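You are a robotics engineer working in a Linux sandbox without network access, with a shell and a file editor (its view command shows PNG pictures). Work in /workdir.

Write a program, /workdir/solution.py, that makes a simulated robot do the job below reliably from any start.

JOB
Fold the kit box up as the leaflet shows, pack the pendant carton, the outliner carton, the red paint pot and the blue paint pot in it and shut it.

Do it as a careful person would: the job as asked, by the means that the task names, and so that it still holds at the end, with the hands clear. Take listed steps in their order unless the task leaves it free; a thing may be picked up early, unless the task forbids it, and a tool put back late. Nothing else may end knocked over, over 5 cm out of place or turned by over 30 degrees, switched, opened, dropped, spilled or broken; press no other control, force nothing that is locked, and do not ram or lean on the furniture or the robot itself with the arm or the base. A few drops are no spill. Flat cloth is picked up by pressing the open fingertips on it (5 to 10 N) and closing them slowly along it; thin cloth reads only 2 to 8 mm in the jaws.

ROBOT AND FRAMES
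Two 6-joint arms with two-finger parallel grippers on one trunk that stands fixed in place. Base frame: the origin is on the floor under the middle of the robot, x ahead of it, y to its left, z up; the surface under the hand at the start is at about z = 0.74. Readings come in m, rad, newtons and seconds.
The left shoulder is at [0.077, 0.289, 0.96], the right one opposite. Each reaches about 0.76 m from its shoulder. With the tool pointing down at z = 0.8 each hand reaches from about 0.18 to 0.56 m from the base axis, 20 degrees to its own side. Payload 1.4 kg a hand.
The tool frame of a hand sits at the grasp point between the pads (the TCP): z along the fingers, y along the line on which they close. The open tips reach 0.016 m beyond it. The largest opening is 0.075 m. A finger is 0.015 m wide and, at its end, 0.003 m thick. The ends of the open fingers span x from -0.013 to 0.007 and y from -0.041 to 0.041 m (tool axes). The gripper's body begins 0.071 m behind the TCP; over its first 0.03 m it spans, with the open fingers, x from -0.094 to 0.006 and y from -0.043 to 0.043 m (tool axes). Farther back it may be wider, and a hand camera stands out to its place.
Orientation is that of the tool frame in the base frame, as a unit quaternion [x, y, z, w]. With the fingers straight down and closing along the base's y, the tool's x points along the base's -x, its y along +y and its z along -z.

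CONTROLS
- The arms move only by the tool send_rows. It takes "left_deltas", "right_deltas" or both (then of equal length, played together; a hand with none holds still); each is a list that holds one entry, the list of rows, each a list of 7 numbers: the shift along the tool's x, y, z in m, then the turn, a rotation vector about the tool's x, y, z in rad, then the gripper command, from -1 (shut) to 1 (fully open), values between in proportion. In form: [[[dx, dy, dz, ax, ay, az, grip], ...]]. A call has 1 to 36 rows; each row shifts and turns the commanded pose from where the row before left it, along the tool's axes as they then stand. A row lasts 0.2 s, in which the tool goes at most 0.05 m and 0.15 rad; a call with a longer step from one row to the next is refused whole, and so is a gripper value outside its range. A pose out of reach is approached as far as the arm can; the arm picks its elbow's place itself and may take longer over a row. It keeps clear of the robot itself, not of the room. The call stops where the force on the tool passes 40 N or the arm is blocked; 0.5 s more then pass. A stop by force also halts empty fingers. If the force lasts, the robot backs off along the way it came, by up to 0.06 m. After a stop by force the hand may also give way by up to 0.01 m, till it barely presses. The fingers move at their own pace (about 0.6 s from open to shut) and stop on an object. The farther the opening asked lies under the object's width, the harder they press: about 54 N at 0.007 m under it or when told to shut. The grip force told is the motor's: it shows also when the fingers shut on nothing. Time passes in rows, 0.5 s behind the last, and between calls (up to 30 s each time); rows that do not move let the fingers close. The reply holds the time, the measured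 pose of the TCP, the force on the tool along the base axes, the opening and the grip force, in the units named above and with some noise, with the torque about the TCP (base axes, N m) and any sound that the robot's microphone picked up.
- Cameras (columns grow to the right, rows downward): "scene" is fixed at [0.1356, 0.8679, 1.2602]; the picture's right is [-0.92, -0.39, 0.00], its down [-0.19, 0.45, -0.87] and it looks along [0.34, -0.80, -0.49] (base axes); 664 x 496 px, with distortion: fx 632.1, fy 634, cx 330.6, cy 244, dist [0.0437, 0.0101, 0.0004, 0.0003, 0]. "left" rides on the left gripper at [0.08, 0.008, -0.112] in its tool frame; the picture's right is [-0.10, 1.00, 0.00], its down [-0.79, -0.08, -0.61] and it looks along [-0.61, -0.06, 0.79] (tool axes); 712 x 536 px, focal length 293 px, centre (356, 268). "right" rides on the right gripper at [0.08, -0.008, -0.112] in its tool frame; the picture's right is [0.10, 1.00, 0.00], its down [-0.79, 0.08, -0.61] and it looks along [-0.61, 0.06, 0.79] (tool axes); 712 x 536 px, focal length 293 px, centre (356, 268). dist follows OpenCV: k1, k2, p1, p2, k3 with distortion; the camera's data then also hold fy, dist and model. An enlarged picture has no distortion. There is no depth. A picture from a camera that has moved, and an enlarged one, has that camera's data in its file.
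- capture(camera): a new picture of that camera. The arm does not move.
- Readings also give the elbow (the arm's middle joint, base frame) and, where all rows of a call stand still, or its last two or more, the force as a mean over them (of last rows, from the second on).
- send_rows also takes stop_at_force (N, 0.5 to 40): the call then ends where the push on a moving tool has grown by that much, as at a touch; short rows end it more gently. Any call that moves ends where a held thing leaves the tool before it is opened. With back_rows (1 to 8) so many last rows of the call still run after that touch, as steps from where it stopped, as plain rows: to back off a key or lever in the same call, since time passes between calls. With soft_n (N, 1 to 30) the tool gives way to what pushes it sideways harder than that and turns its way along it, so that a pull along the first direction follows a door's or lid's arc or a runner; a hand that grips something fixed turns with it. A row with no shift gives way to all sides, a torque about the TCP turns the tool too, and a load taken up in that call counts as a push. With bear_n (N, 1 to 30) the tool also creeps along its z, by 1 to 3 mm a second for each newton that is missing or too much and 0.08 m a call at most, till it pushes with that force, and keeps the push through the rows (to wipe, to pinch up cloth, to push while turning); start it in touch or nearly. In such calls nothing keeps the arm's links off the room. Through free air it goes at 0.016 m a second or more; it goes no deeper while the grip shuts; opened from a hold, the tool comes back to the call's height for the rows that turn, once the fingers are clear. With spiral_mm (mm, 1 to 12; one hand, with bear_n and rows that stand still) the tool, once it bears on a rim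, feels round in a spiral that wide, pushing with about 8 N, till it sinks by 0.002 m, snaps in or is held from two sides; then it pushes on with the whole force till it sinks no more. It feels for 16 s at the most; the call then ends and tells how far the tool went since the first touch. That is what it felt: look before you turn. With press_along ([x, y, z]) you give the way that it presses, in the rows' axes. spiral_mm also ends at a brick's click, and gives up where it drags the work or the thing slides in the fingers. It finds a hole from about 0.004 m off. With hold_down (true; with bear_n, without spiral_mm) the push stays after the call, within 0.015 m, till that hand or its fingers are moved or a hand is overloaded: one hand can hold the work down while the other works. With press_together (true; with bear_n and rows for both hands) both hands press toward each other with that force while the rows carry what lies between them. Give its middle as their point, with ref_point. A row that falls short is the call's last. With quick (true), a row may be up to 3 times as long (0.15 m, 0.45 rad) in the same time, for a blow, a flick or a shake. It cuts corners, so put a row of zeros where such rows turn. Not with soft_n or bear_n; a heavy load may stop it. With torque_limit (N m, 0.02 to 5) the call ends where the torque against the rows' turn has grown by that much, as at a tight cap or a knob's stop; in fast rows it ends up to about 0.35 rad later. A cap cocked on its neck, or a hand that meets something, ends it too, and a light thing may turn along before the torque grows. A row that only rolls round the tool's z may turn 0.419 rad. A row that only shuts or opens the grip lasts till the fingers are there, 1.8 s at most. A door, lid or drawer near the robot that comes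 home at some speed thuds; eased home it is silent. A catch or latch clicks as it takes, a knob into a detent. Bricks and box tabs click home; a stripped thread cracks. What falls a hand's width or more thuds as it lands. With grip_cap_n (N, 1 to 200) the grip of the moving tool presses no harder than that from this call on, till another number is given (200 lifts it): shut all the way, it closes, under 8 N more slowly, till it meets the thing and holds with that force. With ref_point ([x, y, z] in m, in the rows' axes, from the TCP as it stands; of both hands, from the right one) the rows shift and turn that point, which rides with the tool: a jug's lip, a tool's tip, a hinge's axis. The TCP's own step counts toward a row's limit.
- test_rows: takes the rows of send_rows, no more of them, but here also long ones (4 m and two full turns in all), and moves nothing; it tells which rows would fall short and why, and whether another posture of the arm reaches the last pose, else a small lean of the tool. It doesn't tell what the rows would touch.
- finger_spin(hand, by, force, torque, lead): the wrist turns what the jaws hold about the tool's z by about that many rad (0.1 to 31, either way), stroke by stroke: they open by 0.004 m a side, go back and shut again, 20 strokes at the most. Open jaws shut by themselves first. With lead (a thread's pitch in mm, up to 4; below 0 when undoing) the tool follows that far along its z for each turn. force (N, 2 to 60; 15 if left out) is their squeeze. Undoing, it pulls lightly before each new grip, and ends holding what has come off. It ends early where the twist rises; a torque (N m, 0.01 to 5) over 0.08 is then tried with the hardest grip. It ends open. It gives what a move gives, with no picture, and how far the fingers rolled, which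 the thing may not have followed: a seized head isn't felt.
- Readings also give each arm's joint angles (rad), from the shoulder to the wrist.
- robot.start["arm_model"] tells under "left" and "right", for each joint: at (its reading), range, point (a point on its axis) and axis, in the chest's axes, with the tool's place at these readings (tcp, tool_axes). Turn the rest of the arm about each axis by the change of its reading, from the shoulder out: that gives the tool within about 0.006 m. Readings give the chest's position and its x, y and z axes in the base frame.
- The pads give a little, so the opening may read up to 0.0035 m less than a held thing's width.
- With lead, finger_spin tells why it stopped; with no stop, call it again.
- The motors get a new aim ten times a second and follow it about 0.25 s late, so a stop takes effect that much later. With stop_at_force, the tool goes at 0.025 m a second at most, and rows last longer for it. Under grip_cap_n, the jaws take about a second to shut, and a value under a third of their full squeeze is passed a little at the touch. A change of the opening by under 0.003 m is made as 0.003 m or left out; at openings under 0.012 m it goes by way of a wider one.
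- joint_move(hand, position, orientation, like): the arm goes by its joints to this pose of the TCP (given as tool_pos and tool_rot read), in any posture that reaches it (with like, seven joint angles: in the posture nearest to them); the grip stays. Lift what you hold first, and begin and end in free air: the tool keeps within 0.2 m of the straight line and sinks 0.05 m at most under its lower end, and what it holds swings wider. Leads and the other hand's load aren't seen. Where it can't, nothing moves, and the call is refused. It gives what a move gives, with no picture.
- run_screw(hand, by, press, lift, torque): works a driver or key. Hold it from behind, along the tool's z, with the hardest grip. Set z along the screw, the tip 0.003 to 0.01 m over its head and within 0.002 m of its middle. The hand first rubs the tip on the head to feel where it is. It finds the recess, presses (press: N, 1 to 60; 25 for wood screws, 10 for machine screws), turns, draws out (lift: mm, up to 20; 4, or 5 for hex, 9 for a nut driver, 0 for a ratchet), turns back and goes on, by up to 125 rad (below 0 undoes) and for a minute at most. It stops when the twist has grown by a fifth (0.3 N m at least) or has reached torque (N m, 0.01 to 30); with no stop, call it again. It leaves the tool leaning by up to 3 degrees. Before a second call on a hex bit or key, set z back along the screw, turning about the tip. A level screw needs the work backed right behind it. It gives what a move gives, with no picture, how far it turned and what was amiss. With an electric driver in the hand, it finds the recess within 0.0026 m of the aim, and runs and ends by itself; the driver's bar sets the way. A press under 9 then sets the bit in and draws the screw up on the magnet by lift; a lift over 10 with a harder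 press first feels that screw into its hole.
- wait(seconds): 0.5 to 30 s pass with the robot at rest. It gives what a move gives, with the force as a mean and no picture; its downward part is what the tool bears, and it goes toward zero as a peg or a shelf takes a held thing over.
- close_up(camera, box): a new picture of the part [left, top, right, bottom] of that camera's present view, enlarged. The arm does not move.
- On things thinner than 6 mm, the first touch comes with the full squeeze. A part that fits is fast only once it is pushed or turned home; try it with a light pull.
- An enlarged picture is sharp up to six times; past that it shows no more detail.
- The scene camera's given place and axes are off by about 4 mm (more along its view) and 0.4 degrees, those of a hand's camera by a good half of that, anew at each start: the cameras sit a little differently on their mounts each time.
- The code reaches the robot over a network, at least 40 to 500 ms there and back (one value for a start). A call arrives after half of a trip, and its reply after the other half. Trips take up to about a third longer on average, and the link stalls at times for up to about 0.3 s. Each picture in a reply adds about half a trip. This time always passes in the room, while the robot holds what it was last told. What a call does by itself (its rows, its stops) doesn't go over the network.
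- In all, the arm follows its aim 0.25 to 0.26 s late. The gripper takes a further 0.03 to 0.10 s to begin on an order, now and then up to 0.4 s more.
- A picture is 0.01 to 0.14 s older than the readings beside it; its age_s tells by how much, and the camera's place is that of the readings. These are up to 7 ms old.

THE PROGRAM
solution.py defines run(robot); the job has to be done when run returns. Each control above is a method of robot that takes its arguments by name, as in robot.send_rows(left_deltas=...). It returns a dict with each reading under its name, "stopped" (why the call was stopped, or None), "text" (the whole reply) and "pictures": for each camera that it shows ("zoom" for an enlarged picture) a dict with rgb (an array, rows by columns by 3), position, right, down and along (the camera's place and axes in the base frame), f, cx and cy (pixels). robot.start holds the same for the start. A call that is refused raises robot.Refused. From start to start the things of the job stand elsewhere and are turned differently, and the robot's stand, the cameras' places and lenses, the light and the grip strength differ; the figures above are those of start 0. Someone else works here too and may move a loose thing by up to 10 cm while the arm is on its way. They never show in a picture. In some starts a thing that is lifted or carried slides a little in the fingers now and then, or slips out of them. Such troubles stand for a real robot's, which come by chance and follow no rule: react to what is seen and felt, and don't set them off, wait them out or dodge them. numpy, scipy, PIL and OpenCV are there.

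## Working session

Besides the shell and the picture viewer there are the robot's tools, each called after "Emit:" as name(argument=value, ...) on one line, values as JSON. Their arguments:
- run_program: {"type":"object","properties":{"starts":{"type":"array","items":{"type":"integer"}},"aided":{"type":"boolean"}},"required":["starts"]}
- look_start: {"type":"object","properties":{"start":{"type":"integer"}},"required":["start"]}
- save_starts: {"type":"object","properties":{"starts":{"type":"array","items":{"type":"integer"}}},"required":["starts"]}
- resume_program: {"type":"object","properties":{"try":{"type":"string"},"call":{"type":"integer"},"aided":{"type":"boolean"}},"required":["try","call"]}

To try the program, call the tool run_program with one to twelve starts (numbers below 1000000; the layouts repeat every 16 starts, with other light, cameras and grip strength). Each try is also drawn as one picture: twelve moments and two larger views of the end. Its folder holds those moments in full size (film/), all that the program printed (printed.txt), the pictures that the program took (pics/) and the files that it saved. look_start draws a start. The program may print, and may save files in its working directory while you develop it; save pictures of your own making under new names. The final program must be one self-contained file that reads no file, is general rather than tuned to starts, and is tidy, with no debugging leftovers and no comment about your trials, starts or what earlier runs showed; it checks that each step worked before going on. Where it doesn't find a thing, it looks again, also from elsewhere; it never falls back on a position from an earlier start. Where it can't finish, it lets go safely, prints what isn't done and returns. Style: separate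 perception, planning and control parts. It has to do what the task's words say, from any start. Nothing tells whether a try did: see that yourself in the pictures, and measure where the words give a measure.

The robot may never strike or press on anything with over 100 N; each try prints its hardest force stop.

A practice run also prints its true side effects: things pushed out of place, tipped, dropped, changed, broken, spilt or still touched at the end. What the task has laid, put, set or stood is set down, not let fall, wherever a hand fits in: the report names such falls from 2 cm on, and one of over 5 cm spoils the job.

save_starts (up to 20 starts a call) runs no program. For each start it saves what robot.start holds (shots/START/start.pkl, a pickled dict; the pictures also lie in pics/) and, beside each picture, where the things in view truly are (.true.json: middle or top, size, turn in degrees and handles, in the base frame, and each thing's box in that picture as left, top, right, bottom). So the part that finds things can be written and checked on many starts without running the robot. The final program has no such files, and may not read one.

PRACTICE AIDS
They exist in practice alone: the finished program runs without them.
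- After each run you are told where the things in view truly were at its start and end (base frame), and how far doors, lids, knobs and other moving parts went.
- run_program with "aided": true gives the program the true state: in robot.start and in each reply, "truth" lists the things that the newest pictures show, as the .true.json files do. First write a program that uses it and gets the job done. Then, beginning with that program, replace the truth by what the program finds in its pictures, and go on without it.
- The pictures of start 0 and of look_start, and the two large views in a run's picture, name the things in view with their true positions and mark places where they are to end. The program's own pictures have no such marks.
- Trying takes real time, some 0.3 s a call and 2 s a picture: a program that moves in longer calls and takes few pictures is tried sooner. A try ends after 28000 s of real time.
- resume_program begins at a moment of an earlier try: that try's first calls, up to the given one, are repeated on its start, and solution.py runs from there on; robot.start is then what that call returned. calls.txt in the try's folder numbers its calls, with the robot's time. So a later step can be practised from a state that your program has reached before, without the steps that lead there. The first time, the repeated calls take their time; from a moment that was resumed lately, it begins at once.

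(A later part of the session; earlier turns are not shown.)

```bash
cd /workdir && cat src/c_perception.py | sed -n 1,330p
```

```text
# ======================================================================================
# Perception
# ======================================================================================

COARSE = 4  # pixels to one pixel of a coarse picture


def hand_hulls(opening):
    """Sets of points in the tool frame whose hulls cover what the camera sees of its own hand."""
    def section(side, height, back, thickness):
        return block_points((6, back), (side * opening / 2, side * (opening / 2 + thickness)), (TIP[2] - height,))

    sections = (0, -7, 3), (25, -28, 6), (48, -52, 15), (74, -88, 25)
    wide = opening / 2 + 24
    return ([np.vstack([section(side, *a), section(side, *b)]) for side in (1, -1) for a, b in zip(sections, sections[1:])]
            + [block_points((-94, 6), (-wide, wide), (-57, -70)), block_points((-94, 6), (-45, 45), (-70, -92)),
               block_points((-75, -8), (-34, 34), (-90, -150))])


@dataclass
class Camera:
    eye: np.ndarray
    axes: np.ndarray
    focal: float
    centre: np.ndarray

    def local(self, points):
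        return (points - self.eye) @ self.axes

    def project(self, points):
        local = self.local(points)
        return local[..., :2] / np.maximum(local[..., 2:], 12.0) * self.focal + self.centre

    def onto_level(self, pixels, z):
        rays = np.column_stack([(pixels - self.centre) / self.focal, np.ones(len(pixels))]) @ self.axes.T
        return self.eye + rays * (z - self.eye[2]) / np.minimum(rays[:, 2:], -1e-3)

    def canvas(self, shrink=1):
        return np.zeros((round(2 * self.centre[1] / shrink), round(2 * self.centre[0] / shrink)), np.uint8)

    def cover(self, hulls, shrink=1):
        """Mask of the pixels that the hulls of sets of points cover."""
        mask = self.canvas(shrink)
        for points in hulls:
            if self.local(points)[:, 2].max() > 20:
                cv2.fillConvexPoly(mask, cv2.convexHull(np.int32(self.project(points) / shrink)), 1)
        return mask


def look_up(image, pixels, outside=0.0):
    """The image's values at pixels (an array of rows of them)."""
    if not pixels.size:
        return np.zeros(pixels.shape[:-1] + image.shape[2:])
    return cv2.remap(image, np.float32(pixels), None, cv2.INTER_LINEAR, borderValue=(outside,) * 3)


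def brownness(rgb):
    red, green, blue = np.moveaxis(rgb, -1, 0)
    return np.minimum(red - blue, 1.9 * (green - blue)) / (red + blue + 12)


def free_pixels(camera, hulls):
    return np.float32(1 - cv2.dilate(camera.cover(hulls), np.ones((17, 17), np.uint8)))


def hulls_of_arm(arm, q, opening):
    p, R = arm.true_pose(q)
    cube = block_points(*[(-0.9, 0.9)] * 3)
    return ([p + hull @ R.T for hull in hand_hulls(opening)]
            + [middle + radius * cube for middle, radius in zip(*arm.spheres(q, opening)) if radius > 11])


class View:
    """A picture of a hand's camera, and what its colours tell."""

    def __init__(self, arm, opening, picture, obstacles=()):
        R = camera_axes(picture) @ arm.lens_turn.T
        self.arm, self.opening, self.q = arm, opening, arm.joints(np.array(picture["position"]) * 1e3 - R @ arm.lens, R)
        p, R = arm.true_pose(self.q)
        own = [p + hull @ R.T for hull in hand_hulls(opening)]
        beam = block_points(np.linspace(-100, BEAM_FRONT - 8, 4), np.linspace(-430, 430, 12), (775, BEAM_TOP))
        self.free = free_pixels(self.camera(), [*own, beam, *obstacles])
        body = picture["rgb"][-110:-10, 290:420].mean((0, 1))  # the hand's body has no colour
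        self.rgb = cv2.GaussianBlur(np.float32(picture["rgb"] * (body.mean() / body)), (0, 0), 0.7)
        self.light = np.log(self.rgb.min(-1) + 8)
        self.light -= np.median(self.light[self.free > 0])

    @cached_property
    def shows(self):
        """For some kinds of surface, an image that is 1 where they show and -1 elsewhere."""
        red, green, blue = np.moveaxis(self.rgb, -1, 0)
        brown = brownness(cv2.GaussianBlur(self.rgb, (0, 0), 1.5))
        kinds = {"card": (brown - 0.15) / 0.07,
                 "table": (np.maximum(-brown, brown - 0.11) - 0.04) / 0.04,
                 "red": ((red - np.maximum(green, blue)) / (red + 10) - 0.45) / 0.15,
                 "blue": ((blue - red) / (blue + 10) - 0.46) / 0.12,
                 "green": ((green - np.maximum(red, blue)) / (green + 30) - 0.18) / 0.2}
        return {kind: np.clip(image, -1, 1) * self.free for kind, image in kinds.items()} | {"light": self.light}

    @cached_property
    def flutes(self):
        red = self.rgb[..., 0]
        filled = cv2.morphologyEx(red, cv2.MORPH_CLOSE, np.ones((13, 13), np.uint8))
        return cv2.GaussianBlur(np.maximum((filled - red) / (filled + 10) - 0.12, 0), (0, 0), 1.2) * self.free

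    @cached_property
    def near_flutes(self):
        return cv2.dilate(cv2.GaussianBlur(self.flutes, (0, 0), 1.5), np.ones((5, 5), np.uint8))

    @cached_property
    def coarse_card(self):
        return cv2.resize(self.shows["card"], None, fx=1 / COARSE, fy=1 / COARSE, interpolation=cv2.INTER_AREA)

    def camera(self, errors=None):
        return Camera(*self.arm.camera_pose(self.q, errors), self.arm.focal, self.arm.centre)


# --- The box's edges as a camera sees them ---------------------------------------------

class Rims:
    """Points along the outlines of all panels, in the flat blank."""

    STEP = 4.0

    def __init__(self):
        rows = []
        for index, panel in enumerate(PANELS.values()):
            corners = np.array(panel.outline, float)
            for a, b in zip(corners, np.roll(corners, -1, 0)):
                count, along = max(int(np.linalg.norm(b - a) / self.STEP), 1), unit(b - a)
                rows += [(*a + (b - a) * k / count, along[1], -along[0], index, k > 0) for k in range(count)]
        rows = np.array(rows)
        self.points, self.outward, self.panel, self.straight = rows[:, :2], rows[:, 2:4], np.int32(rows[:, 4]), rows[:, 5] > 0
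        beyond = self.points + self.outward
        cut = ~np.any([inside_polygon(panel.outline, beyond) for panel in PANELS.values()], 0)
        self.fluted = cut & self.straight & (np.abs(self.outward[:, 0]) > 0.8)  # these cuts show the dark flutes
        self.starts = np.flatnonzero(np.diff(self.panel)) + 1
        self.low, self.high = (np.array([end(panel.outline, 0) for panel in PANELS.values()]) for end in (np.min, np.max))
        self.hangs_on = np.array([[name in family(crease) for crease in CREASES] for name in PANELS])[self.panel]

    def of(self, names):
        return self.hangs_on[:, [CREASES.index(name) for name in names]].any(1)


RIMS = Rims()


class Outline:
    """The rims of a box in a camera's picture."""

    def __init__(self, box, camera):
        self.box, self.camera = box, camera
        self.turns, self.shifts = (np.array(each) for each in zip(*box.frames().values()))
        R = self.turns[RIMS.panel]
        self.middle = apply(R[..., :2], RIMS.points) + self.shifts[RIMS.panel]
        self.outward, self.normal = apply(R[..., :2], RIMS.outward), R[..., 2]
        self.toward = unit(camera.eye - self.middle)
        self.facing = (self.toward * self.outward).sum(1)

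    def mask(self, shrink):
        mask = self.camera.canvas(shrink)
        for face in (CARD / 2, -CARD / 2):
            pixels = np.clip(self.camera.project(self.middle + face * self.normal), -9e3, 9e3)
            for polygon in np.split(np.int32(((pixels + 0.5) / shrink - 0.5) * 16), RIMS.starts):
                cv2.fillPoly(mask, [polygon], 1, shift=4)
        return mask

    def marks(self, points, chosen):
        """For chosen points: index, place, pixel, outward normal in the picture, pixels a mm along the rim."""
        index = np.flatnonzero(chosen & (self.camera.local(points)[:, 2] > 40))
        points, project = points[index], self.camera.project
        pixels = project(points)
        along = project(points + np.cross(self.normal[index], self.outward[index])) - pixels
        normals = unit(along[:, ::-1] * (1, -1) + 1e-9)
        normals *= np.sign(((pixels - project(self.middle[index] - 3 * self.outward[index])) * normals).sum(1))[:, None]
        return index, points, pixels, normals, along

    def borders(self):
        """Marks on the rims that border on the background."""
        side = -np.sign((self.toward * self.normal).sum(1) * self.facing)
        marks = self.marks(self.middle + CARD / 2 * side[:, None] * self.normal, RIMS.straight)
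        beyond = (marks[2][:, None] + vec(4, 8)[:, None] * marks[3][:, None] - 0.5) / 2
        clear = look_up(np.float32(self.mask(2)), beyond, 1.0).max(1) < 0.5
        return [each[clear] for each in marks]

    def flutes(self):
        """Marks on the fluted cuts that show."""
        marks = self.marks(self.middle, RIMS.fluted & (self.facing > 0.3))
        point = (marks[1][None] + 0.6 * self.outward[marks[0]] - self.shifts[:, None]) @ self.turns
        eye = (self.camera.eye - self.shifts)[:, None] @ self.turns
        crossed = point[..., 2] * eye[..., 2] < 0
        hit = (point + (eye - point) * (point[..., 2] / np.where(crossed, point[..., 2] - eye[..., 2], 1))[..., None])[..., :2]
        blocked = crossed & (hit > RIMS.low[:, None] - 1).all(-1) & (hit < RIMS.high[:, None] + 1).all(-1)
        blocked[RIMS.panel[marks[0]], np.arange(len(marks[0]))] = False
        return [each[~blocked.any(0)] for each in marks]


def sweep_across(image, pixels, normals, along, offsets):
    """The image's values across rims, each averaged over a flute's period along its rim."""
    across = pixels[:, None] + offsets[:, None] * normals[:, None]
    return np.mean([look_up(image, across + step * along[:, None]) for step in (-2.8, -0.9, 0.9, 2.8)], 0)


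def strongest(strength, offsets, radius):
    """For each row, the offset of the peak and its height. Near peaks are preferred."""
    rows = np.arange(len(strength))[:, None]
    peak = np.argmax(strength * np.exp(-0.5 * (offsets / radius) ** 2), 1)[:, None]
    near = np.clip(peak + np.arange(-3, 4), 0, len(offsets) - 1)
    weights = np.maximum(strength[rows, near] - 0.5 * strength[rows, peak], 0) + 1e-9
    return (offsets[near] * weights).sum(1) / weights.sum(1), strength[rows, peak][:, 0]


def find_borders(view, marks, radius):
    """How far along their normals the card ends; nan where it doesn't."""
    offsets = np.arange(-radius - 3, radius + 3.1, 0.5)
    brown = brownness(sweep_across(view.rgb, *marks[2:], offsets))
    free = sweep_across(view.free, *marks[2:], offsets) > 0.99
    fall = (brown[:, :-6] - brown[:, 6:]) * ((brown[:, :-6] > 0.14) & (brown[:, 6:] < 0.17) & free[:, :-6] & free[:, 6:])
    offset, strength = strongest(fall, offsets[3:-3], radius)
    return np.where(strength > 0.1, offset, np.nan)


def find_flutes(view, marks, radius):
    offsets = np.arange(-radius, radius + 0.1, 0.5)
    offset, strength = strongest(sweep_across(view.flutes, *marks[2:], offsets), offsets, radius)
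    return np.where(strength > 0.05, offset, np.nan)


def in_sight(free, marks):
    seen = look_up(free, marks[2][:, None] + vec(-1, 1)[:, None] * marks[3][:, None]).min(1) > 0.99
    return [each[seen] for each in marks]


def agreement(view, box, camera):
    """How well a box explains a picture, roughly in mm^2."""
    outline = Outline(box, camera)
    pixel = COARSE * np.linalg.norm(camera.eye - box.origin) / camera.focal
    marks = in_sight(view.free, outline.flutes())
    dark = look_up(view.near_flutes, marks[2][None])[0]
    return (outline.mask(COARSE) * view.coarse_card).sum() * pixel ** 2 + 30 * np.clip((dark - 0.04) / 0.04, -1, 1).sum()


def find_fingertips(view):
    """Pairs of a point of the tool and its pixel, for those open fingertips that stand out clearly."""
    camera, (p, R) = view.camera(), view.arm.true_pose(view.q)
    light, found = np.log(view.rgb.mean(-1) + 8), []
    shifts = np.stack(np.meshgrid(*[np.arange(-14, 14.1, 0.25)] * 2), -1)
    for side in (1, -1) if view.opening > 30 else ():
        def pixel(thickness, height, x=6.0):
            return camera.project(p + R @ (TIP + vec(x, side * (view.opening / 2 + thickness), -height)))

        def contrast(marks, outward):
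            return np.mean([np.minimum(look_up(light, mark + shifts + outward) - look_up(light, mark + shifts - outward), 0.9)
                            for mark in marks], 0)

        across = unit(pixel(1, 0) - pixel(0, 0))
        heights = (3, 5, 7, 9, 11)
        edges = np.array([contrast([pixel(0, 0, x) for x in (3, 1, -1, -3, -5)], -across),
                          contrast([pixel(3 + 0.12 * height, height) for height in heights], across),
                          contrast([pixel(thickness, 0) for thickness in (1, 1.5, 2)], vec(0, -1))])
        best = np.argmax(np.maximum(edges, 0).prod(0))
        if edges.reshape(3, -1)[:, best].min() > 0.15:
            found.append((TIP + vec(6, side * (view.opening / 2 + 1.5), 0), pixel(1.5, 0) + shifts.reshape(-1, 2)[best]))
    return found


class Tracker:
    """Kalman filter over the box's place, the angles of its creases and the errors of both arms."""

    PLACE, ANGLES = np.arange(3), 3 + np.arange(len(CREASES))
    ERRORS = {name: 3 + len(CREASES) + i * len(Arm.ERROR_SPREAD) + np.arange(len(Arm.ERROR_SPREAD)) for i, name in enumerate(HANDS)}
    ENOUGH, SURE = 0.6, 0.8  # shares of the outline that a picture confirms
    RADII = 45, 32, 24, 16, 10, 8, 6, 5, 4, 3  # pixels within which edges are sought

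    def __init__(self, arms):
        self.arms = arms
        spread = np.r_[np.ones(3), np.full(len(CREASES), 0.2), Arm.ERROR_SPREAD, Arm.ERROR_SPREAD]
        self.state, self.covariance = np.zeros(len(spread)), np.diag(spread ** 2)
        for name, arm in arms.items():  # the readings are about right in front of each shoulder
            place = vec(350, -300, 850) * arm.mirror
            q = arm.joints(place, DOWN)
            slopes = np.zeros((3, len(spread)))
            slopes[:, self.ERRORS[name]] = self.camera_slopes(lambda errors: arm.true_pose(q, errors), arm.errors)[:3]
            self.adopt(*self.solve(self.state, slopes, place - 3 * Z - arm.true_pose(q)[0], 1 / vec(3, 3, 8) ** 2))

    def adopt(self, state, covariance):
        self.state, self.covariance = state, covariance
        for name, arm in self.arms.items():
            arm.errors = state[self.ERRORS[name]]

    def box(self, state=None):
        state = self.state if state is None else state
        return Box(turn(Z, state[2]), vec(*state[:2], TABLE), dict(zip(["base"] + CREASES, [0.0, *state[self.ANGLES]])))

    def angles(self, names):
        return self.ANGLES[[CREASES.index(name) for name in names]]

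    def reset(self, index, values, spread):
        state, covariance = self.state.copy(), self.covariance.copy()
        covariance[index], covariance[:, index] = 0, 0
        state[index], covariance[index, index] = values, np.square(spread)
        self.adopt(state, covariance)

    def forget_posture(self, hand):
        self.reset(self.ERRORS[hand][Arm.LOCAL], 0, Arm.ERROR_SPREAD[Arm.LOCAL])

    def expect(self, box, shift=8.0, swivel=3.0):
        """The box has been handled, and should now be like this."""
        angles = np.array([box.angles[name] for name in CREASES])
        self.reset(self.PLACE, (*box.origin[:2], box.yaw), (shift, shift, swivel))
        fixed = np.isin(CREASES, list(LATCHED)) & box.latched
        self.reset(self.ANGLES, angles, np.where(fixed, 0.4, np.interp(angles, (4, 20), (0.4, max(swivel, 3.0)))))

    @staticmethod
    def camera_slopes(pose, errors):
        """How a pose shifts and turns with each of the arm's errors."""
        p, R = pose(errors + np.vstack([np.zeros(len(errors)), np.diag(Arm.ERROR_SPREAD * 1e-3)]))
        return (np.column_stack([p[1:] - p[0], log_rot(R[1:] @ R[0].T)]) / (Arm.ERROR_SPREAD[:, None] * 1e-3)).T

    def solve(self, state, slopes, misses, weights):
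        """The state and its covariance after measurements that miss their values at this state."""
        inverse = np.linalg.inv(self.covariance)
        covariance = np.linalg.inv(inverse + slopes.T @ (slopes * weights[:, None]))
        return state + covariance @ (slopes.T @ (weights * misses) + inverse @ (self.state - state)), covariance

    def slopes(self, outline, marks, hand, camera_slopes):
        """How the marks move along their normals with each part of the state, and how far they may be off."""
        index, points, _, normals, _ = marks
        camera, box = outline.camera, outline.box
        local = camera.local(points)
```

```bash
cd /workdir && cat src/c_perception.py | sed -n 331,530p
```

```text
        scale = camera.focal / local[:, 2]
        pull = np.column_stack([normals, -(normals * local[:, :2]).sum(1) / local[:, 2]]) * scale[:, None] @ camera.axes.T
        moment = np.cross(points, pull)
        pivots, axes = box.hinges()
        slopes = np.zeros((len(index), len(self.state)))
        slopes[:, :2] = pull[:, :2]
        slopes[:, 2] = np.radians(moment[:, 2] - np.cross(box.origin, pull)[:, 2])
        slopes[:, self.ANGLES] = np.radians(moment @ axes.T - pull @ np.cross(axes, pivots).T) * RIMS.hangs_on[index]
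        slopes[:, self.ERRORS[hand]] = -np.column_stack([pull, moment - np.cross(camera.eye, pull)]) @ camera_slopes
        return slopes, 0.8 + 0.7 * scale

    def fit(self, view, state, radii, ignored=()):
        """Fits the state to a picture, searching ever closer. Also tells for each mark on the outline if it was met."""
        hand, covariance = view.arm.name, self.covariance
        for radius in radii:
            errors = state[self.ERRORS[hand]]
            outline = Outline(self.box(state), view.camera(errors))
            camera_slopes = self.camera_slopes(lambda e: view.arm.camera_pose(view.q, e), errors)
            parts = []
            for marks, find, doubt in ((outline.borders(), find_borders, 1.0), (outline.flutes(), find_flutes, 2.5)):
                marks = in_sight(view.free, [each[~RIMS.of(ignored)[marks[0]]] for each in marks])
                if len(marks[0]) and (find is find_borders or radius <= 8):
                    slopes, noise = self.slopes(outline, marks, hand, camera_slopes)
                    parts.append((slopes, doubt * noise, find(view, marks, radius), np.full(len(noise), find is find_borders)))
            if not parts:
                return state, covariance, np.zeros(0, bool)
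            slopes, noise, misses, border = (np.concatenate(each) for each in zip(*parts))
            found, misses, better = ~np.isnan(misses), np.nan_to_num(misses), state
            for width in (1.0, 0.5, 0.25, 0.25):
                left = misses - slopes @ (better - state)
                weights = found / (1 + (left / (width * radius + 0.5)) ** 2) ** 2 / (noise * max(radius / 4, 1)) ** 2
                better, covariance = self.solve(state, slopes, misses, weights)
            state = better
        return state, covariance, (found & (np.abs(left) < noise))[border]

    def see_fingertips(self, views):
        """Tells where the camera sits on the hand, from views with fully open jaws."""
        arm, sightings = views[0].arm, [each for view in views for each in find_fingertips(view)]
        for side in (1, -1):
            points, pixels = (np.array([each[i] for each in sightings if each[0][1] * side > 0]) for i in (0, 1))
            agreeing = [np.linalg.norm(pixels - pixel, axis=1) < 1.5 for pixel in pixels]
            if max(map(sum, agreeing), default=0) < 2:
                continue
            chosen = max(agreeing, key=sum)
            errors = arm.errors + np.vstack([0 * arm.errors, np.diag(Arm.ERROR_SPREAD * 1e-3)])
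            seen = np.array([Camera(*arm.lens_pose(each), arm.focal, arm.centre).project(points[chosen].mean(0)) for each in errors])
            slopes = np.zeros((2, len(self.state)))
            slopes[:, self.ERRORS[arm.name]] = (seen[1:] - seen[0]).T / (Arm.ERROR_SPREAD * 1e-3)
            self.adopt(*self.solve(self.state, slopes, pixels[chosen].mean(0) - seen[0], np.full(2, 3.0)))

    def scan(self, views, loose):
        """Sets creases that may have any angle to those that explain the pictures best."""
        fitted = []
        for view in views:
            self.forget_posture(view.arm.name)
            state = self.fit(view, self.state, self.RADII[:-3], loose)[0]
            fitted.append((view, self.box(state), view.camera(state[self.ERRORS[view.arm.name]])))
        angles = {name: self.box().angles[name] for name in loose}

        def worth(name, angle):
            return (sum(agreement(view, box.folded(angles | {name: angle}), camera) for view, box, camera in fitted)
                    - 5 * min(abs(angle - self.box().angles[name]), 35))

        for name in (*loose, *loose[-2::-1]):
            angles[name] = max(np.r_[angles[name], 0:max(angles[name], 97):6], key=partial(worth, name))
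        self.reset(self.angles(loose), list(angles.values()), 7.0)

    def see(self, view, radius=24):
        """Takes a picture in, if the box can be fitted to it. Gives the share of the box's outline that was met,
        or None if too little of it is in sight."""
        self.forget_posture(view.arm.name)
        state, covariance, met = self.fit(view, self.state, [each for each in self.RADII if each <= radius])
        share = met.mean() if len(met) >= 40 else None
        if share and share >= self.ENOUGH:
            self.adopt(state, covariance)
        return share

    def foresee(self, hand, q, free, wanted):
        """How unsure the wanted parts of the state would be after a picture from these joint angles."""
        arm = self.arms[hand]
        outline = Outline(self.box(), Camera(*arm.camera_pose(q), arm.focal, arm.centre))
        camera_slopes = self.camera_slopes(lambda errors: arm.camera_pose(q, errors), arm.errors)
        information = np.linalg.inv(self.covariance)
        for marks, doubt in ((outline.borders(), 1.0), (outline.flutes(), 4.0)):
            slopes, noise = self.slopes(outline, in_sight(free, marks), hand, camera_slopes)
            information += slopes.T @ (slopes / (doubt * noise[:, None]) ** 2)
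        return np.linalg.slogdet(np.linalg.inv(information)[np.ix_(wanted, wanted)])[1]


# --- Finding things in maps of the table -----------------------------------------------

class Survey:
    """Maps of level planes, made of some views."""

    def __init__(self, views, middle=(450, 0), half=(550, 800), cell=5.0):
        self.views, self.cell = views, cell
        self.grid = np.stack(np.meshgrid(*(m + np.arange(-h, h, cell) for m, h in zip(middle, half)), indexing="ij"), -1)

    def points(self, z):
        return np.dstack([self.grid, np.full(self.grid.shape[:2], z)])

    def map(self, kind, z):
        """The mean of what the views show at each cell; near views count more."""
        points, total, weight = self.points(z), 0.0, 1e-6
        for view in self.views:
            camera = view.camera()
            pixels, local = camera.project(points), camera.local(points)
            seen = (look_up(view.free, pixels) > 0.99) * (local[..., 2] > 40) * (400 / np.linalg.norm(local, axis=-1)) ** 3
            total, weight = total + seen * look_up(view.shows[kind], pixels), weight + seen
        return np.float32(total / weight)

    def match(self, parts, yaws, allowed=True):
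        """The origin and yaw at which a pattern scores best, and its score. A part of the pattern is a map and
        points (x, y); it scores the map's mean over them."""
        reach = int(max(np.linalg.norm(points[:, :2], axis=1).max() for _, points in parts) / self.cell) + 2
        best = (-np.inf, None, 0.0)
        for yaw in yaws:
            total = np.where(allowed, 0.0, -9.0)
            for image, points in parts:
                pattern = np.zeros((2 * reach + 1,) * 2, np.float32)
                cells = np.int32(np.round(points[:, :2] @ turn(Z, yaw)[:2, :2].T / self.cell)) + reach
                np.add.at(pattern, tuple(cells.T), 1 / len(points))
                total = total + cv2.filter2D(image, -1, pattern, borderType=cv2.BORDER_CONSTANT)
            if total.max() > best[0]:
                best = (total.max(), vec(*self.grid.reshape(-1, 2)[total.argmax()], TABLE), yaw)
        return best[1], best[2], best[0]


def patch(x0, x1, y0, y1, step=4.0):
    return block_points(np.arange(x0 + step / 2, x1, step), np.arange(y0 + step / 2, y1, step), (0,))


def find_table(views):
    survey = Survey(views)
    top = survey.map("table", TABLE)
    inside = np.vstack([patch(0, 25, 0, 900), patch(0, 400, 0, 25)])
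    outside = np.vstack([patch(-25, 0, -25, 900), patch(0, 400, -25, 0)])
    origin, yaw, score = survey.match([(top, inside), (-top, outside)], np.arange(-70, 71, 2))
    return Table(origin, yaw) if score > 0.5 else None


def find_leaflet(views, table):
    survey, half = Survey(views), Leaflet.WIDTH / 2
    top = survey.map("table", TABLE)
    ends = np.vstack([patch(-10, 10, y, y + 25) for y in (half + 5, -half - 30)])
    parts = [(-top, patch(0, 15, -half, half)), (top, patch(-15, 0, -half, half)), (top / 2, ends)]
    origin, yaw, score = survey.match(parts, table.yaw + np.arange(-50, 51, 2), table.support(survey.points(TABLE)) > 150)
    return Leaflet(origin, yaw) if score > 1.0 else None


def locate_box(views, box, swivel):
    """Searches the whole table for a box that is folded like this one, and turned by no more than swivel."""
    survey, points = Survey(views), box.moved(0, 0, 0).cloud()
    levels = 25 * np.round((points[:, 2] - TABLE) / 25)
    parts = [(survey.map("card", TABLE + level) * np.float32(np.mean(levels == level)), points[levels == level])
             for level in set(levels)]
    origin, yaw, score = survey.match(parts, box.yaw + np.arange(-swivel, swivel, 4))
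    return box.moved(*origin[:2], yaw) if score > 0.25 else None


def item_pattern(survey, item, z, band):
    """The rim of the label or lid of an item that stands at height z, inside and outside."""
    (length, width, height), grid = item.size, patch(-60, 60, -60, 60, survey.cell / 2)
    if item.label:
        shift = (width - item.label) / 2 * bool(item.colour)
        beyond = (np.abs(grid[:, :2] - (0, shift)) - (length / 2, item.label / 2)).max(1)
        image = survey.map("light", z + height)
    else:
        beyond = np.linalg.norm(grid, axis=1) - length / 2
        image = survey.map(item.colour, z + height - 3) / 2
    parts = [(image, grid[(beyond < 0) & (beyond > -band)]), (-image, grid[(beyond > 0) & (beyond < band)])]
    if item.label and item.colour:
        stripe = patch(-length / 2, length / 2, -width / 2, width / 2 - item.label, survey.cell / 2)
        parts.append((survey.map(item.colour, z + height) * 0.3, stripe))
    return parts


def measure_item(view, item, doubt=15):
    """The item's exact place, if the view shows it about where it is thought to be."""
    survey = Survey([view], item.origin[:2], (doubt + 56,) * 2, 1.0)
    near = np.linalg.norm(survey.grid - item.origin[:2], axis=-1) < doubt
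    yaws = item.yaw + np.arange(-16, 17, 2) if item.label else [0]
    origin, yaw, score = survey.match(item_pattern(survey, item, item.origin[2], 3), yaws, near)
    return replace(item, origin=vec(*origin[:2], item.origin[2]), yaw=yaw) if score > 0.4 else None


def find_item(views, item, possible):
    """Searches the places that are possible."""
    survey = Survey(views, (430, 0), (350, 600), 3.0)
    yaws = range(-180, 180, 10) if item.label else [0]
    origin, yaw, score = survey.match(item_pattern(survey, item, TABLE, 7), yaws, possible(survey.points(TABLE)))
    return replace(item, origin=origin, yaw=yaw) if score > 0.3 else None
```

```bash
cd /workdir && sed -n 1,420p src/d_planning.py
```

```text
# ======================================================================================
# Planning
# ======================================================================================

@dataclass
class Goal:
    """Where a point of the tool is to go. What is None stays as it is."""
    p: np.ndarray = None
    R: np.ndarray = None
    tip: np.ndarray = None
    grip: float = None
    force: np.ndarray = field(default_factory=lambda: np.zeros(3))
    speed: float = 25.0  # mm a row
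    dwell: float = 0.0  # seconds; a crease that is held for a while springs back less


@dataclass
class Room:
    """What is known of the things around the robot."""
    box: Box = None
    items: dict = field(default_factory=dict)
    table: Table = None
    leaflet: Leaflet = None
    floor: float = TABLE
    caution: float = 0.0  # more room that the hands leave to the robot itself, after it refused a move
    attempt: int = 0  # at the present step
    misses: tuple = ()  # its plans that had no effect

    def start_afresh(self):
        self.caution, self.attempt, self.misses = 0.0, 0, ()

    def whims(self, count):
        """Random costs, so that a step that went wrong is tried in another way."""
        return np.random.default_rng(self.attempt).uniform(0, 0.12 * min(self.attempt, 3), count)

    def scenery_distance(self, points):
        nearest = np.full(points.shape[:-1], 999.0)
        if self.table is not None:
            nearest = self.table.wall_distance(points)
        return nearest if self.leaflet is None else np.minimum(nearest, self.leaflet.distance(points) - 8)

    def body_distance(self, points):
        x, y, z = np.moveaxis(points, -1, 0)
        posts = np.maximum(np.hypot(x - Arm.MOUNT[0], np.abs(y) + Arm.MOUNT[1]) - POST_RADIUS, z - POST_TOP)
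        return np.minimum(np.maximum(x - BEAM_FRONT, z - BEAM_TOP), posts) - self.caution

    def clearance(self, middles, radii, ignore=(), others=None, working=True):
        """Least gap between spheres and the room. While working, the fingers' ends may touch table and box."""
        gap = middles[..., 2] - self.floor
        if self.box is not None:
            gap = np.minimum(gap, self.box.distance(middles, ignore))
        if working:
            gap[..., :FINGER_ENDS] = 999.0
        gap = np.minimum(gap, np.minimum(self.body_distance(middles) + 5, self.scenery_distance(middles)))
        for name, item in self.items.items():
            if name not in ignore:
                gap = np.minimum(gap, item.distance(middles))
        if others is not None:
            gap = np.minimum(gap, sphere_distance(middles, others) - self.caution)
        return (gap - radii).min(-1)

    def footing(self, box):
        """How far the box is from standing badly: too near the wall or the leaflet, or too far over the edge."""
        base = np.array([box.at(x, y, 0) for x, y in PANELS["base"].outline])
        return min(self.scenery_distance(box.cloud()).min() - 20, self.table.support(base).min() + 15)

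    def supported(self, places):
        """Those places (x, y) of the box that can be pressed on."""
        points = np.array([self.box.at(x, y, CARD) for x, y in places])
        return points[self.table.support(points) > 8]


def sphere_distance(points, spheres):
    flat = points.reshape(-1, 3).astype(np.float32) - 500
    middles = spheres[:, :3].astype(np.float32) - 500
    nearest = np.empty(len(flat))
    for i in range(0, len(flat), 4000):
        part = flat[i:i + 4000]
        squared = (part ** 2).sum(1)[:, None] + (middles ** 2).sum(1) - 2 * part @ middles.T
        nearest[i:i + 4000] = (np.sqrt(np.maximum(squared, 0)) - spheres[:, 3]).min(1)
    return nearest.reshape(points.shape[:-1])


def ease(arm, room, p, R, tip, opening, force=None, room_for=12.0, **around):
    """How freely an arm takes poses: 1 with room to spare, below 0 where it cannot."""
    q = arm.true_joints(p - apply(R, tip), R)
    margin = arm.margin(q)
    reached = margin > 0
    score = np.minimum(margin / 0.2, 1.0)
    if reached.any():
        middles, radii = arm.spheres(q[reached], opening)
        gap = room.clearance(middles, radii, **around)
        if force is not None:
            pressing = q[reached] + arm.torques(q[reached], force, np.broadcast_to(tip, q.shape[:-1] + (3,))[reached]) / STIFFNESS
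            body = room.body_distance(arm.spheres(pressing, opening)[0]) - radii
            gap = np.minimum(gap, np.minimum(body.min(-1) - 6, arm.margin(pressing) * 100))
            bent = pressing - q[reached]  # the robot stops when a joint is too far behind
            gap = np.minimum(gap, (0.42 - np.hypot(bent[:, 1:4].sum(1), bent[:, 4])) * 120)
            gap = np.minimum(gap, (150 - np.linalg.norm(arm.pose(pressing)[0] - arm.pose(q[reached])[0], axis=1)) / 2)
        score[reached] = np.minimum(score[reached], gap / room_for)
    return score


def plan_route(arm, room, start, end, opening, margin=30.0, **around):
    """Joint angles through which the arm gets from start to end in free air."""
    def gaps(a, b, count):
        q = a[..., None, :] + (b - a)[..., None, :] * np.linspace(0, 1, count)[:, None]
        return room.clearance(*arm.spheres(q, opening), working=False, **around)

    ends = gaps(start, end, 2)
    wanted = np.minimum(margin, np.minimum(ends[0] - 2 + np.arange(24) * 4.0, ends[1] - 2 + np.arange(24)[::-1] * 4.0))
    if (gaps(start, end, 24) >= wanted).all():
        return [end]
    random = np.random.default_rng(0)
    vias = start + (end - start) * random.uniform(0, 1, (150, 1))
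    vias += random.normal(0, 1, (150, 6)) * vec(0.3, 0.3, 0.3, 0.3, 0.3, 0.4) * random.uniform(0.3, 1.5, (150, 1))
    vias = vias[arm.margin(vias) > 0.1]
    along = np.concatenate([gaps(start + 0 * vias, vias, 12), gaps(vias, end + 0 * vias, 12)], 1)
    length = np.linalg.norm(vias - start, axis=1) + np.linalg.norm(vias - end, axis=1)
    shortfall = np.maximum(wanted - along, 0).max(1)
    return [vias[np.argmin(shortfall + 3 * length)], end]


def plan_view(arms, room, target, opening, others, cost):
    """The hand and the joint angles for a picture of the target. Their cost is a function of both."""
    turns, options = downward_turns(30, (-24, 0, 24))[0], []
    for hand, arm in arms.items():
        eyes = target - 280 * turns @ arm.lens_turn @ unit(vec(0, -0.4, 1))
        p = eyes - turns @ arm.lens
        easy = ease(arm, room, p, turns, 0 * X, opening, working=False, others=others[hand], room_for=30.0)
        options += [(hand, q) for q in arm.true_joints(p, turns)[easy > 0.7]]
    if not options:
        raise Trouble("no hand can get a view")
    return min(options, key=lambda option: cost(*option))


# --- Folding a panel that lies on the table, with one hand -----------------------------

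@dataclass
class Fold:
    """How a panel is taken. An inset is the way from its crease to the finger that stands on its parent."""
    name: str
    depth: float  # from its crease to its edge
    places: tuple  # along the crease
    first_inset: float
    far_inset: float  # once the panel is half up
    last: float  # the farthest that it is to be folded
    spare: float = 0.0  # by which the jaws shut farther for that
    squeeze: float = 8.5  # and how hard
    nose: float = 8.0  # the lean with which a pad holds its edge best while it lies flat
    SLACK = 8.0  # between the free finger and the edge

    def span(self, angle, inset):
        return inset + self.depth * cosd(angle)

    def narrowest(self, roll, inset):
        """The opening of the rolled jaws at which they have folded the panel as far as it is to go."""
        return inset * cosd(roll) + self.depth * cosd(self.last - roll)

    def inset(self, angle):
        return min(self.first_inset if angle < 8 else self.far_inset, MAX_OPENING - self.SLACK - self.span(angle, 0))

    def foot(self, box, place, inset):
        pivot, _, out, _ = box.crease(self.name)
        return pivot + CARD / 2 * Z + place * box.R[:, :2] @ np.abs(PANELS[self.name].axis) - inset * unit(out * (1, 1, 0))


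@dataclass
class Lever:
    """One finger stands on the parent panel; the other takes the panel's edge, and the hand rolls."""
    hand: str
    fold: Fold
    place: float
    foot: np.ndarray  # where that finger stands
    axis: np.ndarray
    out: np.ndarray
    side: int  # the finger that stands
    lean: float  # along the crease
    press: float = 23.0  # holds the blank on the table
    most: float = 0.0  # largest roll
    score: float = -np.inf

    def turn(self, roll):
        y = -self.side * self.out
        upright = np.stack([np.cross(y, -Z), y, -Z], 1)
        return turn(self.axis, roll) @ turn(self.out, self.lean) @ upright

    def tip(self, opening):
        return fingertip(self.side, opening, -6.0 * np.sign(round(self.turn(0)[2, 0], 2)))

    def cost(self, flat, misses):
        nose, liked = self.side * self.lean, self.fold.nose
        alike = sum(0.25 + 0.3 * (miss.lean == self.lean) for miss in misses if (miss.hand, miss.side) == (self.hand, self.side))
        return alike + (0.6 * (nose < 0) + abs(nose - liked) / (150 if liked else 20) if flat else abs(nose) / 150)


ROLLS = {42: 0.0, 36: 0.1, 30: 0.3, 25: 0.6}  # and their costs


def plan_lever(arms, room, fold, others):
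    """The best way to lever a panel up."""
    angle = room.box.angles[fold.name]
    axis, out = (unit(each * (1, 1, 0)) for each in room.box.crease(fold.name)[1:3])
    feet = {place: fold.foot(room.box, place, (fold.inset(angle) + fold.far_inset) / 2) for place in fold.places}
    span = MAX_OPENING if angle < 8 else 0  # a flat panel is taken from the table
    feet = {place: foot for place, foot in feet.items() if room.table.support(np.array([foot, foot + span * out])).min() > 12}
    leans = np.arange(-3, 4) * (4 if angle < 8 else 10)
    best = Lever("", fold, 0, None, axis, out, 0, 0)
    for hand, arm in arms.items() if feet else ():
        levers = [Lever(hand, fold, place, feet[place], axis, out, side, lean)
                  for place, side, lean in itertools.product(feet, (1, -1), leans)]

        def score(roll, opening, height=0.0):
            return ease(arm, room, np.array([lever.foot + height * Z for lever in levers]),
                        np.array([lever.turn(roll) for lever in levers]),
                        np.array([lever.tip(opening) for lever in levers]), opening,
                        None if height else -Lever.press * Z, ignore=family(fold.name), others=others[hand])

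        flat = np.minimum(score(-4, MAX_OPENING), score(-4, MAX_OPENING, 45))
        costs = np.array([lever.cost(angle < 8, room.misses) for lever in levers]) + room.whims(len(levers))
        for roll, cost in ROLLS.items():
            free = np.minimum(flat, np.minimum(score(roll, 62), score(roll, 20)))
            total = free + 0.3 - cost - costs
            total = np.where(free > 0.3, np.where(total > 0.2, total, 0.2 * np.exp(total - 0.2)), free - 9)
            if total.max() > best.score:
                best = replace(levers[total.argmax()], most=roll, score=total.max())
    return best


# --- Folding with two hands: one holds the blank down, the other pushes ------------------

HOLD = 26.0
STANDOFF = 45.0


@dataclass
class Push:
    hand: str
    path: list  # goals; their forces are the expected ones
    holder: Goal
    score: float


def rate_paths(arm, room, paths, **around):
    """For paths of equal length, the ease of the hardest pose of each."""
    score = np.ones(len(paths))
    for goals in zip(*paths):
        alive = np.flatnonzero(score > 0)
        if len(alive):
            p, R, tip = (np.array([getattr(goals[i], key) for i in alive]) for key in ("p", "R", "tip"))
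            score[alive] = np.minimum(score[alive], ease(arm, room, p, R, tip, goals[0].grip, **around))
    return score


def swept_spheres(arm, path):
    return np.concatenate([np.column_stack(arm.spheres(arm.true_joints(goal.p - goal.R @ goal.tip, goal.R), goal.grip))
                           for goal in path])


def downward_turns(yaw_step=30, leans=(-35, -18, 0, 18, 35)):
    """Orientations of a tool that points down, and how far each leans."""
    grid = [(yaw, x, y) for yaw in range(-150, 151, yaw_step) for x in leans for y in leans if np.hypot(x, y) < 40]
    return np.array([tool_turn(*each) for each in grid]), np.array([np.hypot(x, y) for _, x, y in grid])


def lowest_tip(R):
    """The corner of the shut fingers that meets a level surface."""
    return TIP - 6.0 * np.clip(R[..., 2, :1] / 0.05, -1, 1) * X


def plan_hold(arm, room, places, turns_and_leans=None, force=HOLD):
    """The ways in which a hand can press on one of the places. Gives a function that chooses among them."""
    turns, leans = turns_and_leans or downward_turns()
    feet, R = np.repeat(places, len(turns), 0), np.tile(turns, (len(places), 1, 1))
    costs = 0.004 * np.tile(leans, len(places)) + 0.02 * np.repeat(np.arange(len(places)), len(turns))
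    scores = np.minimum(ease(arm, room, feet, R, lowest_tip(R), 0, -force * Z),
                        ease(arm, room, feet + STANDOFF * Z, R, lowest_tip(R), 0))
    order = np.argsort(costs - scores)[:min(250, (scores > 0.2).sum())]
    q = arm.true_joints(feet - apply(R, lowest_tip(R)), R)[order]
    commanded = q + arm.torques(q, -force * Z, TIP) / STIFFNESS  # the robot keeps these poses apart, too
    middles, radii = arm.spheres(np.stack([q, commanded], 1), 0)

    def best(other_spheres, limit):
        if not len(order):
            return Goal(), -np.inf
        gap = ((sphere_distance(middles, other_spheres) - radii).min(-1) + (0, 14)).min(-1)
        total = np.minimum(np.minimum(scores[order], limit), (gap - 5 - room.caution) / 25) - costs[order]
        i = order[total.argmax()]
        return Goal(feet[i], R[i], lowest_tip(R[i])), total.max()

    return best


def plan_push(arms, room, paths, costs, places, ignore):
    """Chooses the pushing hand, one of the paths, and where and how the other hand holds."""
    best, costs = Push("", [], Goal(), -np.inf), costs + room.whims(len(costs)) / 2
    for hand, other in (HANDS, HANDS[::-1]):
        pushing = rate_paths(arms[hand], room, paths, ignore=ignore)
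        if pushing.max() < 0.2:
            continue
        hold = plan_hold(arms[other], room, places)
        for i in np.argsort(costs - pushing)[:8]:
            if pushing[i] > 0:
                holder, score = hold(swept_spheres(arms[hand], paths[i]), pushing[i])
                if score - costs[i] > best.score:
                    best = Push(hand, paths[i], holder, score - costs[i])
    return best


def overhang(turns, direction, height):
    """How far the shut fingers, at a height over their tips, are ahead of them in a level direction."""
    def ahead(up):
        half, back = np.interp(up, (0, 25, 48, 72), (3, 6, 14, 23)), -7 - up * 0.93
        return (way @ np.array([(x, y, TIP[2] - up) for x in (6, back) for y in (half, -half)]).T).max(1)

    way = transposed(turns) @ direction
    return ahead(height) - ahead(0)


@dataclass
class Stroke:
    """A goal for the shut fingertips, with what their shafts should keep to."""
    goal: Goal
    facing: np.ndarray = None  # level direction in which the card stands
    edge: float = 0.0  # height of the card's edge over the tips
    allowed: float = 0.0  # overhang that does no harm
    weight: float = 0.01  # cost of each mm more


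def cheapest_chain(costs, steps):
    """One column of costs for each row, such that the costs and the steps between them are least."""
    total, links = costs[0], []
    for row in costs[1:]:
        options = total[:, None] + steps
        links.append(options.argmin(0))
        total = options.min(0) + row
    chain = [total.argmin()]
    for link in links[::-1]:
        chain.append(link[chain[-1]])
    return chain[::-1]


def plan_strokes(arms, room, strokes, places, ignore):
    """Chooses the pushing hand, its orientation at each stroke, and where and how the other hand holds."""
    turns, leans = downward_turns(15, (-30, -20, -10, 0, 10, 20, 30))
    quaternions = Rotation.from_matrix(turns).as_quat()
    apart = np.degrees(2 * np.arccos(np.clip(np.abs(quaternions @ quaternions.T), 0, 1)))
    yaw = np.repeat(np.arange(-150, 151, 15), len(turns) // 21)
    steps = np.where((apart < 35) & (np.abs(yaw - yaw[:, None]) < 50), 0.004 * apart + 0.03 * (apart > 1), np.inf)
    points, costs = [], []
    for stroke in strokes:
        over = 0 * leans if stroke.facing is None else overhang(turns, stroke.facing, stroke.edge)
        points.append(stroke.goal.p - np.maximum(over, 0)[:, None] * (0 * X if stroke.facing is None else stroke.facing))
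        costs.append(0.002 * leans + stroke.weight * np.maximum(over - stroke.allowed, 0) * (stroke.facing is not None))
    points, costs, rows = np.array(points), np.array(costs) + room.whims(len(turns)) / 3, np.arange(len(strokes))
    best = Push("", [], Goal(), -np.inf)
    for hand, other in (HANDS, HANDS[::-1]):
        free = np.array([ease(arms[hand], room, p, turns, TIP, 0, ignore=ignore) for p in points])
        if free.max(1).min() < 0.2:
            continue
        hold, eased = plan_hold(arms[other], room, places), free
        for _ in range(2):
            chain = cheapest_chain(costs + 1.5 * (1 - eased) ** 2 + 9 * (eased < 0.15), steps)
            path = [replace(stroke.goal, p=p[j], R=turns[j], tip=TIP, grip=0.0)
                    for stroke, p, j in zip(strokes, points, chain)]
            if free[rows, chain].min() < 0:
                break
            holder, score = hold(swept_spheres(arms[hand], path), free[rows, chain].min())
            score -= costs[rows, chain].max()
            if score > best.score:
                best = Push(hand, path, holder, score)
            if holder.p is None or score > 0.55:
                break
            grown = swept_spheres(arms[other], [replace(holder, grip=0.0)]) + (0, 0, 0, 15)
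            eased = np.array([ease(arms[hand], room, p, turns, TIP, 0, ignore=ignore, others=grown) for p in points])
    return best


def plan_ear(arms, room, name):
    """A fingertip sweeps the ear round its crease, far past square. It pushes low, or it would fold the side
    instead. The side gives way a little all the same; after a front ear, the finger rights it."""
    box, side, end = room.box, 1 if name[-1] == "+" else -1, 1 if name.startswith("back") else -1
    edge, first = 76.5 + 53 * cosd(box.angles["side" + name[-1]]), box.angles[name]

    def stroke(x, y, z, angle=None, push=0.0, allowed=0.0, weight=0.01, dwell=0.0):
        facing = None if angle is None else box.R @ vec(-side * cosd(angle), -end * sind(angle), 0)
        goal = Goal(box.at(side * x, end * y, z), dwell=dwell, force=push * facing if push else 0 * X)
        return Stroke(goal, facing, max(53 - z, 0), allowed, weight)

    def sweep(angle, push=1.0, dwell=0.0, off=5.0, z=None):
        early = angle < 60
        return stroke(80 - 39 * sind(angle) + off * cosd(angle), 78 + 36 * cosd(angle) + off * sind(angle),
                      z or min(15 + angle / 12, 21), angle, push, -3 if early else 8, 0.04 if early else 0.015, dwell)

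    if first < 25:
        way = [stroke(edge + 20, 118, 85), stroke(edge + 20, 118, 15, 0), stroke(85, 118, 15, 0, 0.7, -3, 0.04)]
    else:
        way = [sweep(first, 0, off=28, z=85), sweep(first, 0, off=28)]
    way += [sweep(angle) for angle in (25, 50, 75, 100, 120, 135) if angle > first]
    way += [sweep(157, dwell=14), sweep(120, 0), sweep(85, 0), stroke(34, 96, 45), stroke(34, 96, 100)]
    if end < 0:
        way += [stroke(116, 60, 100), stroke(112, 60, 42, 0, 0, 8), stroke(95, 60, 42, 0, 0, 8),
                stroke(78, 60, 42, 0, 1.2, 8, dwell=2), stroke(102, 60, 46, 0, 0, 8), stroke(102, 60, 100)]
    places = [(x, end * y) for y in (-40, -70, -108) for x in (0, -side * 35, side * 35)]
    return plan_strokes(arms, room, way, room.supported(places), [name])


def ways_across(box, way, x=0.0, asides=(-35, -28, -20, -10, 0, 10, 20)):
    """The paths that follow a way in the box's middle plane with the jaws closing along it, and their costs.
    A row of the way holds y, z, the lean toward +y, the opening, the finger that is meant (+1, -1, 0 for
    their middle), the force along y and z, and the dwell."""
    variants, away = list(itertools.product((1, -1), asides)), np.sign(box.R[0, 0])
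    paths = [[Goal(box.at(away * x, y, z), box.R @ turn(X, -lean) @ tool_turn(90 - 90 * side, away * aside),
                   fingertip(side * finger, opening), opening, box.R @ vec(0, along, upward), dwell=dwell)
              for y, z, lean, opening, finger, along, upward, dwell in way] for side, aside in variants]
    return paths, np.array([0.006 * (abs(aside) - np.abs(asides).min()) for _, aside in variants])


def plan_across(arms, room, way, places, ignore, *placing):
    return plan_push(arms, room, *ways_across(room.box, way, *placing), room.supported(places), ignore)
```

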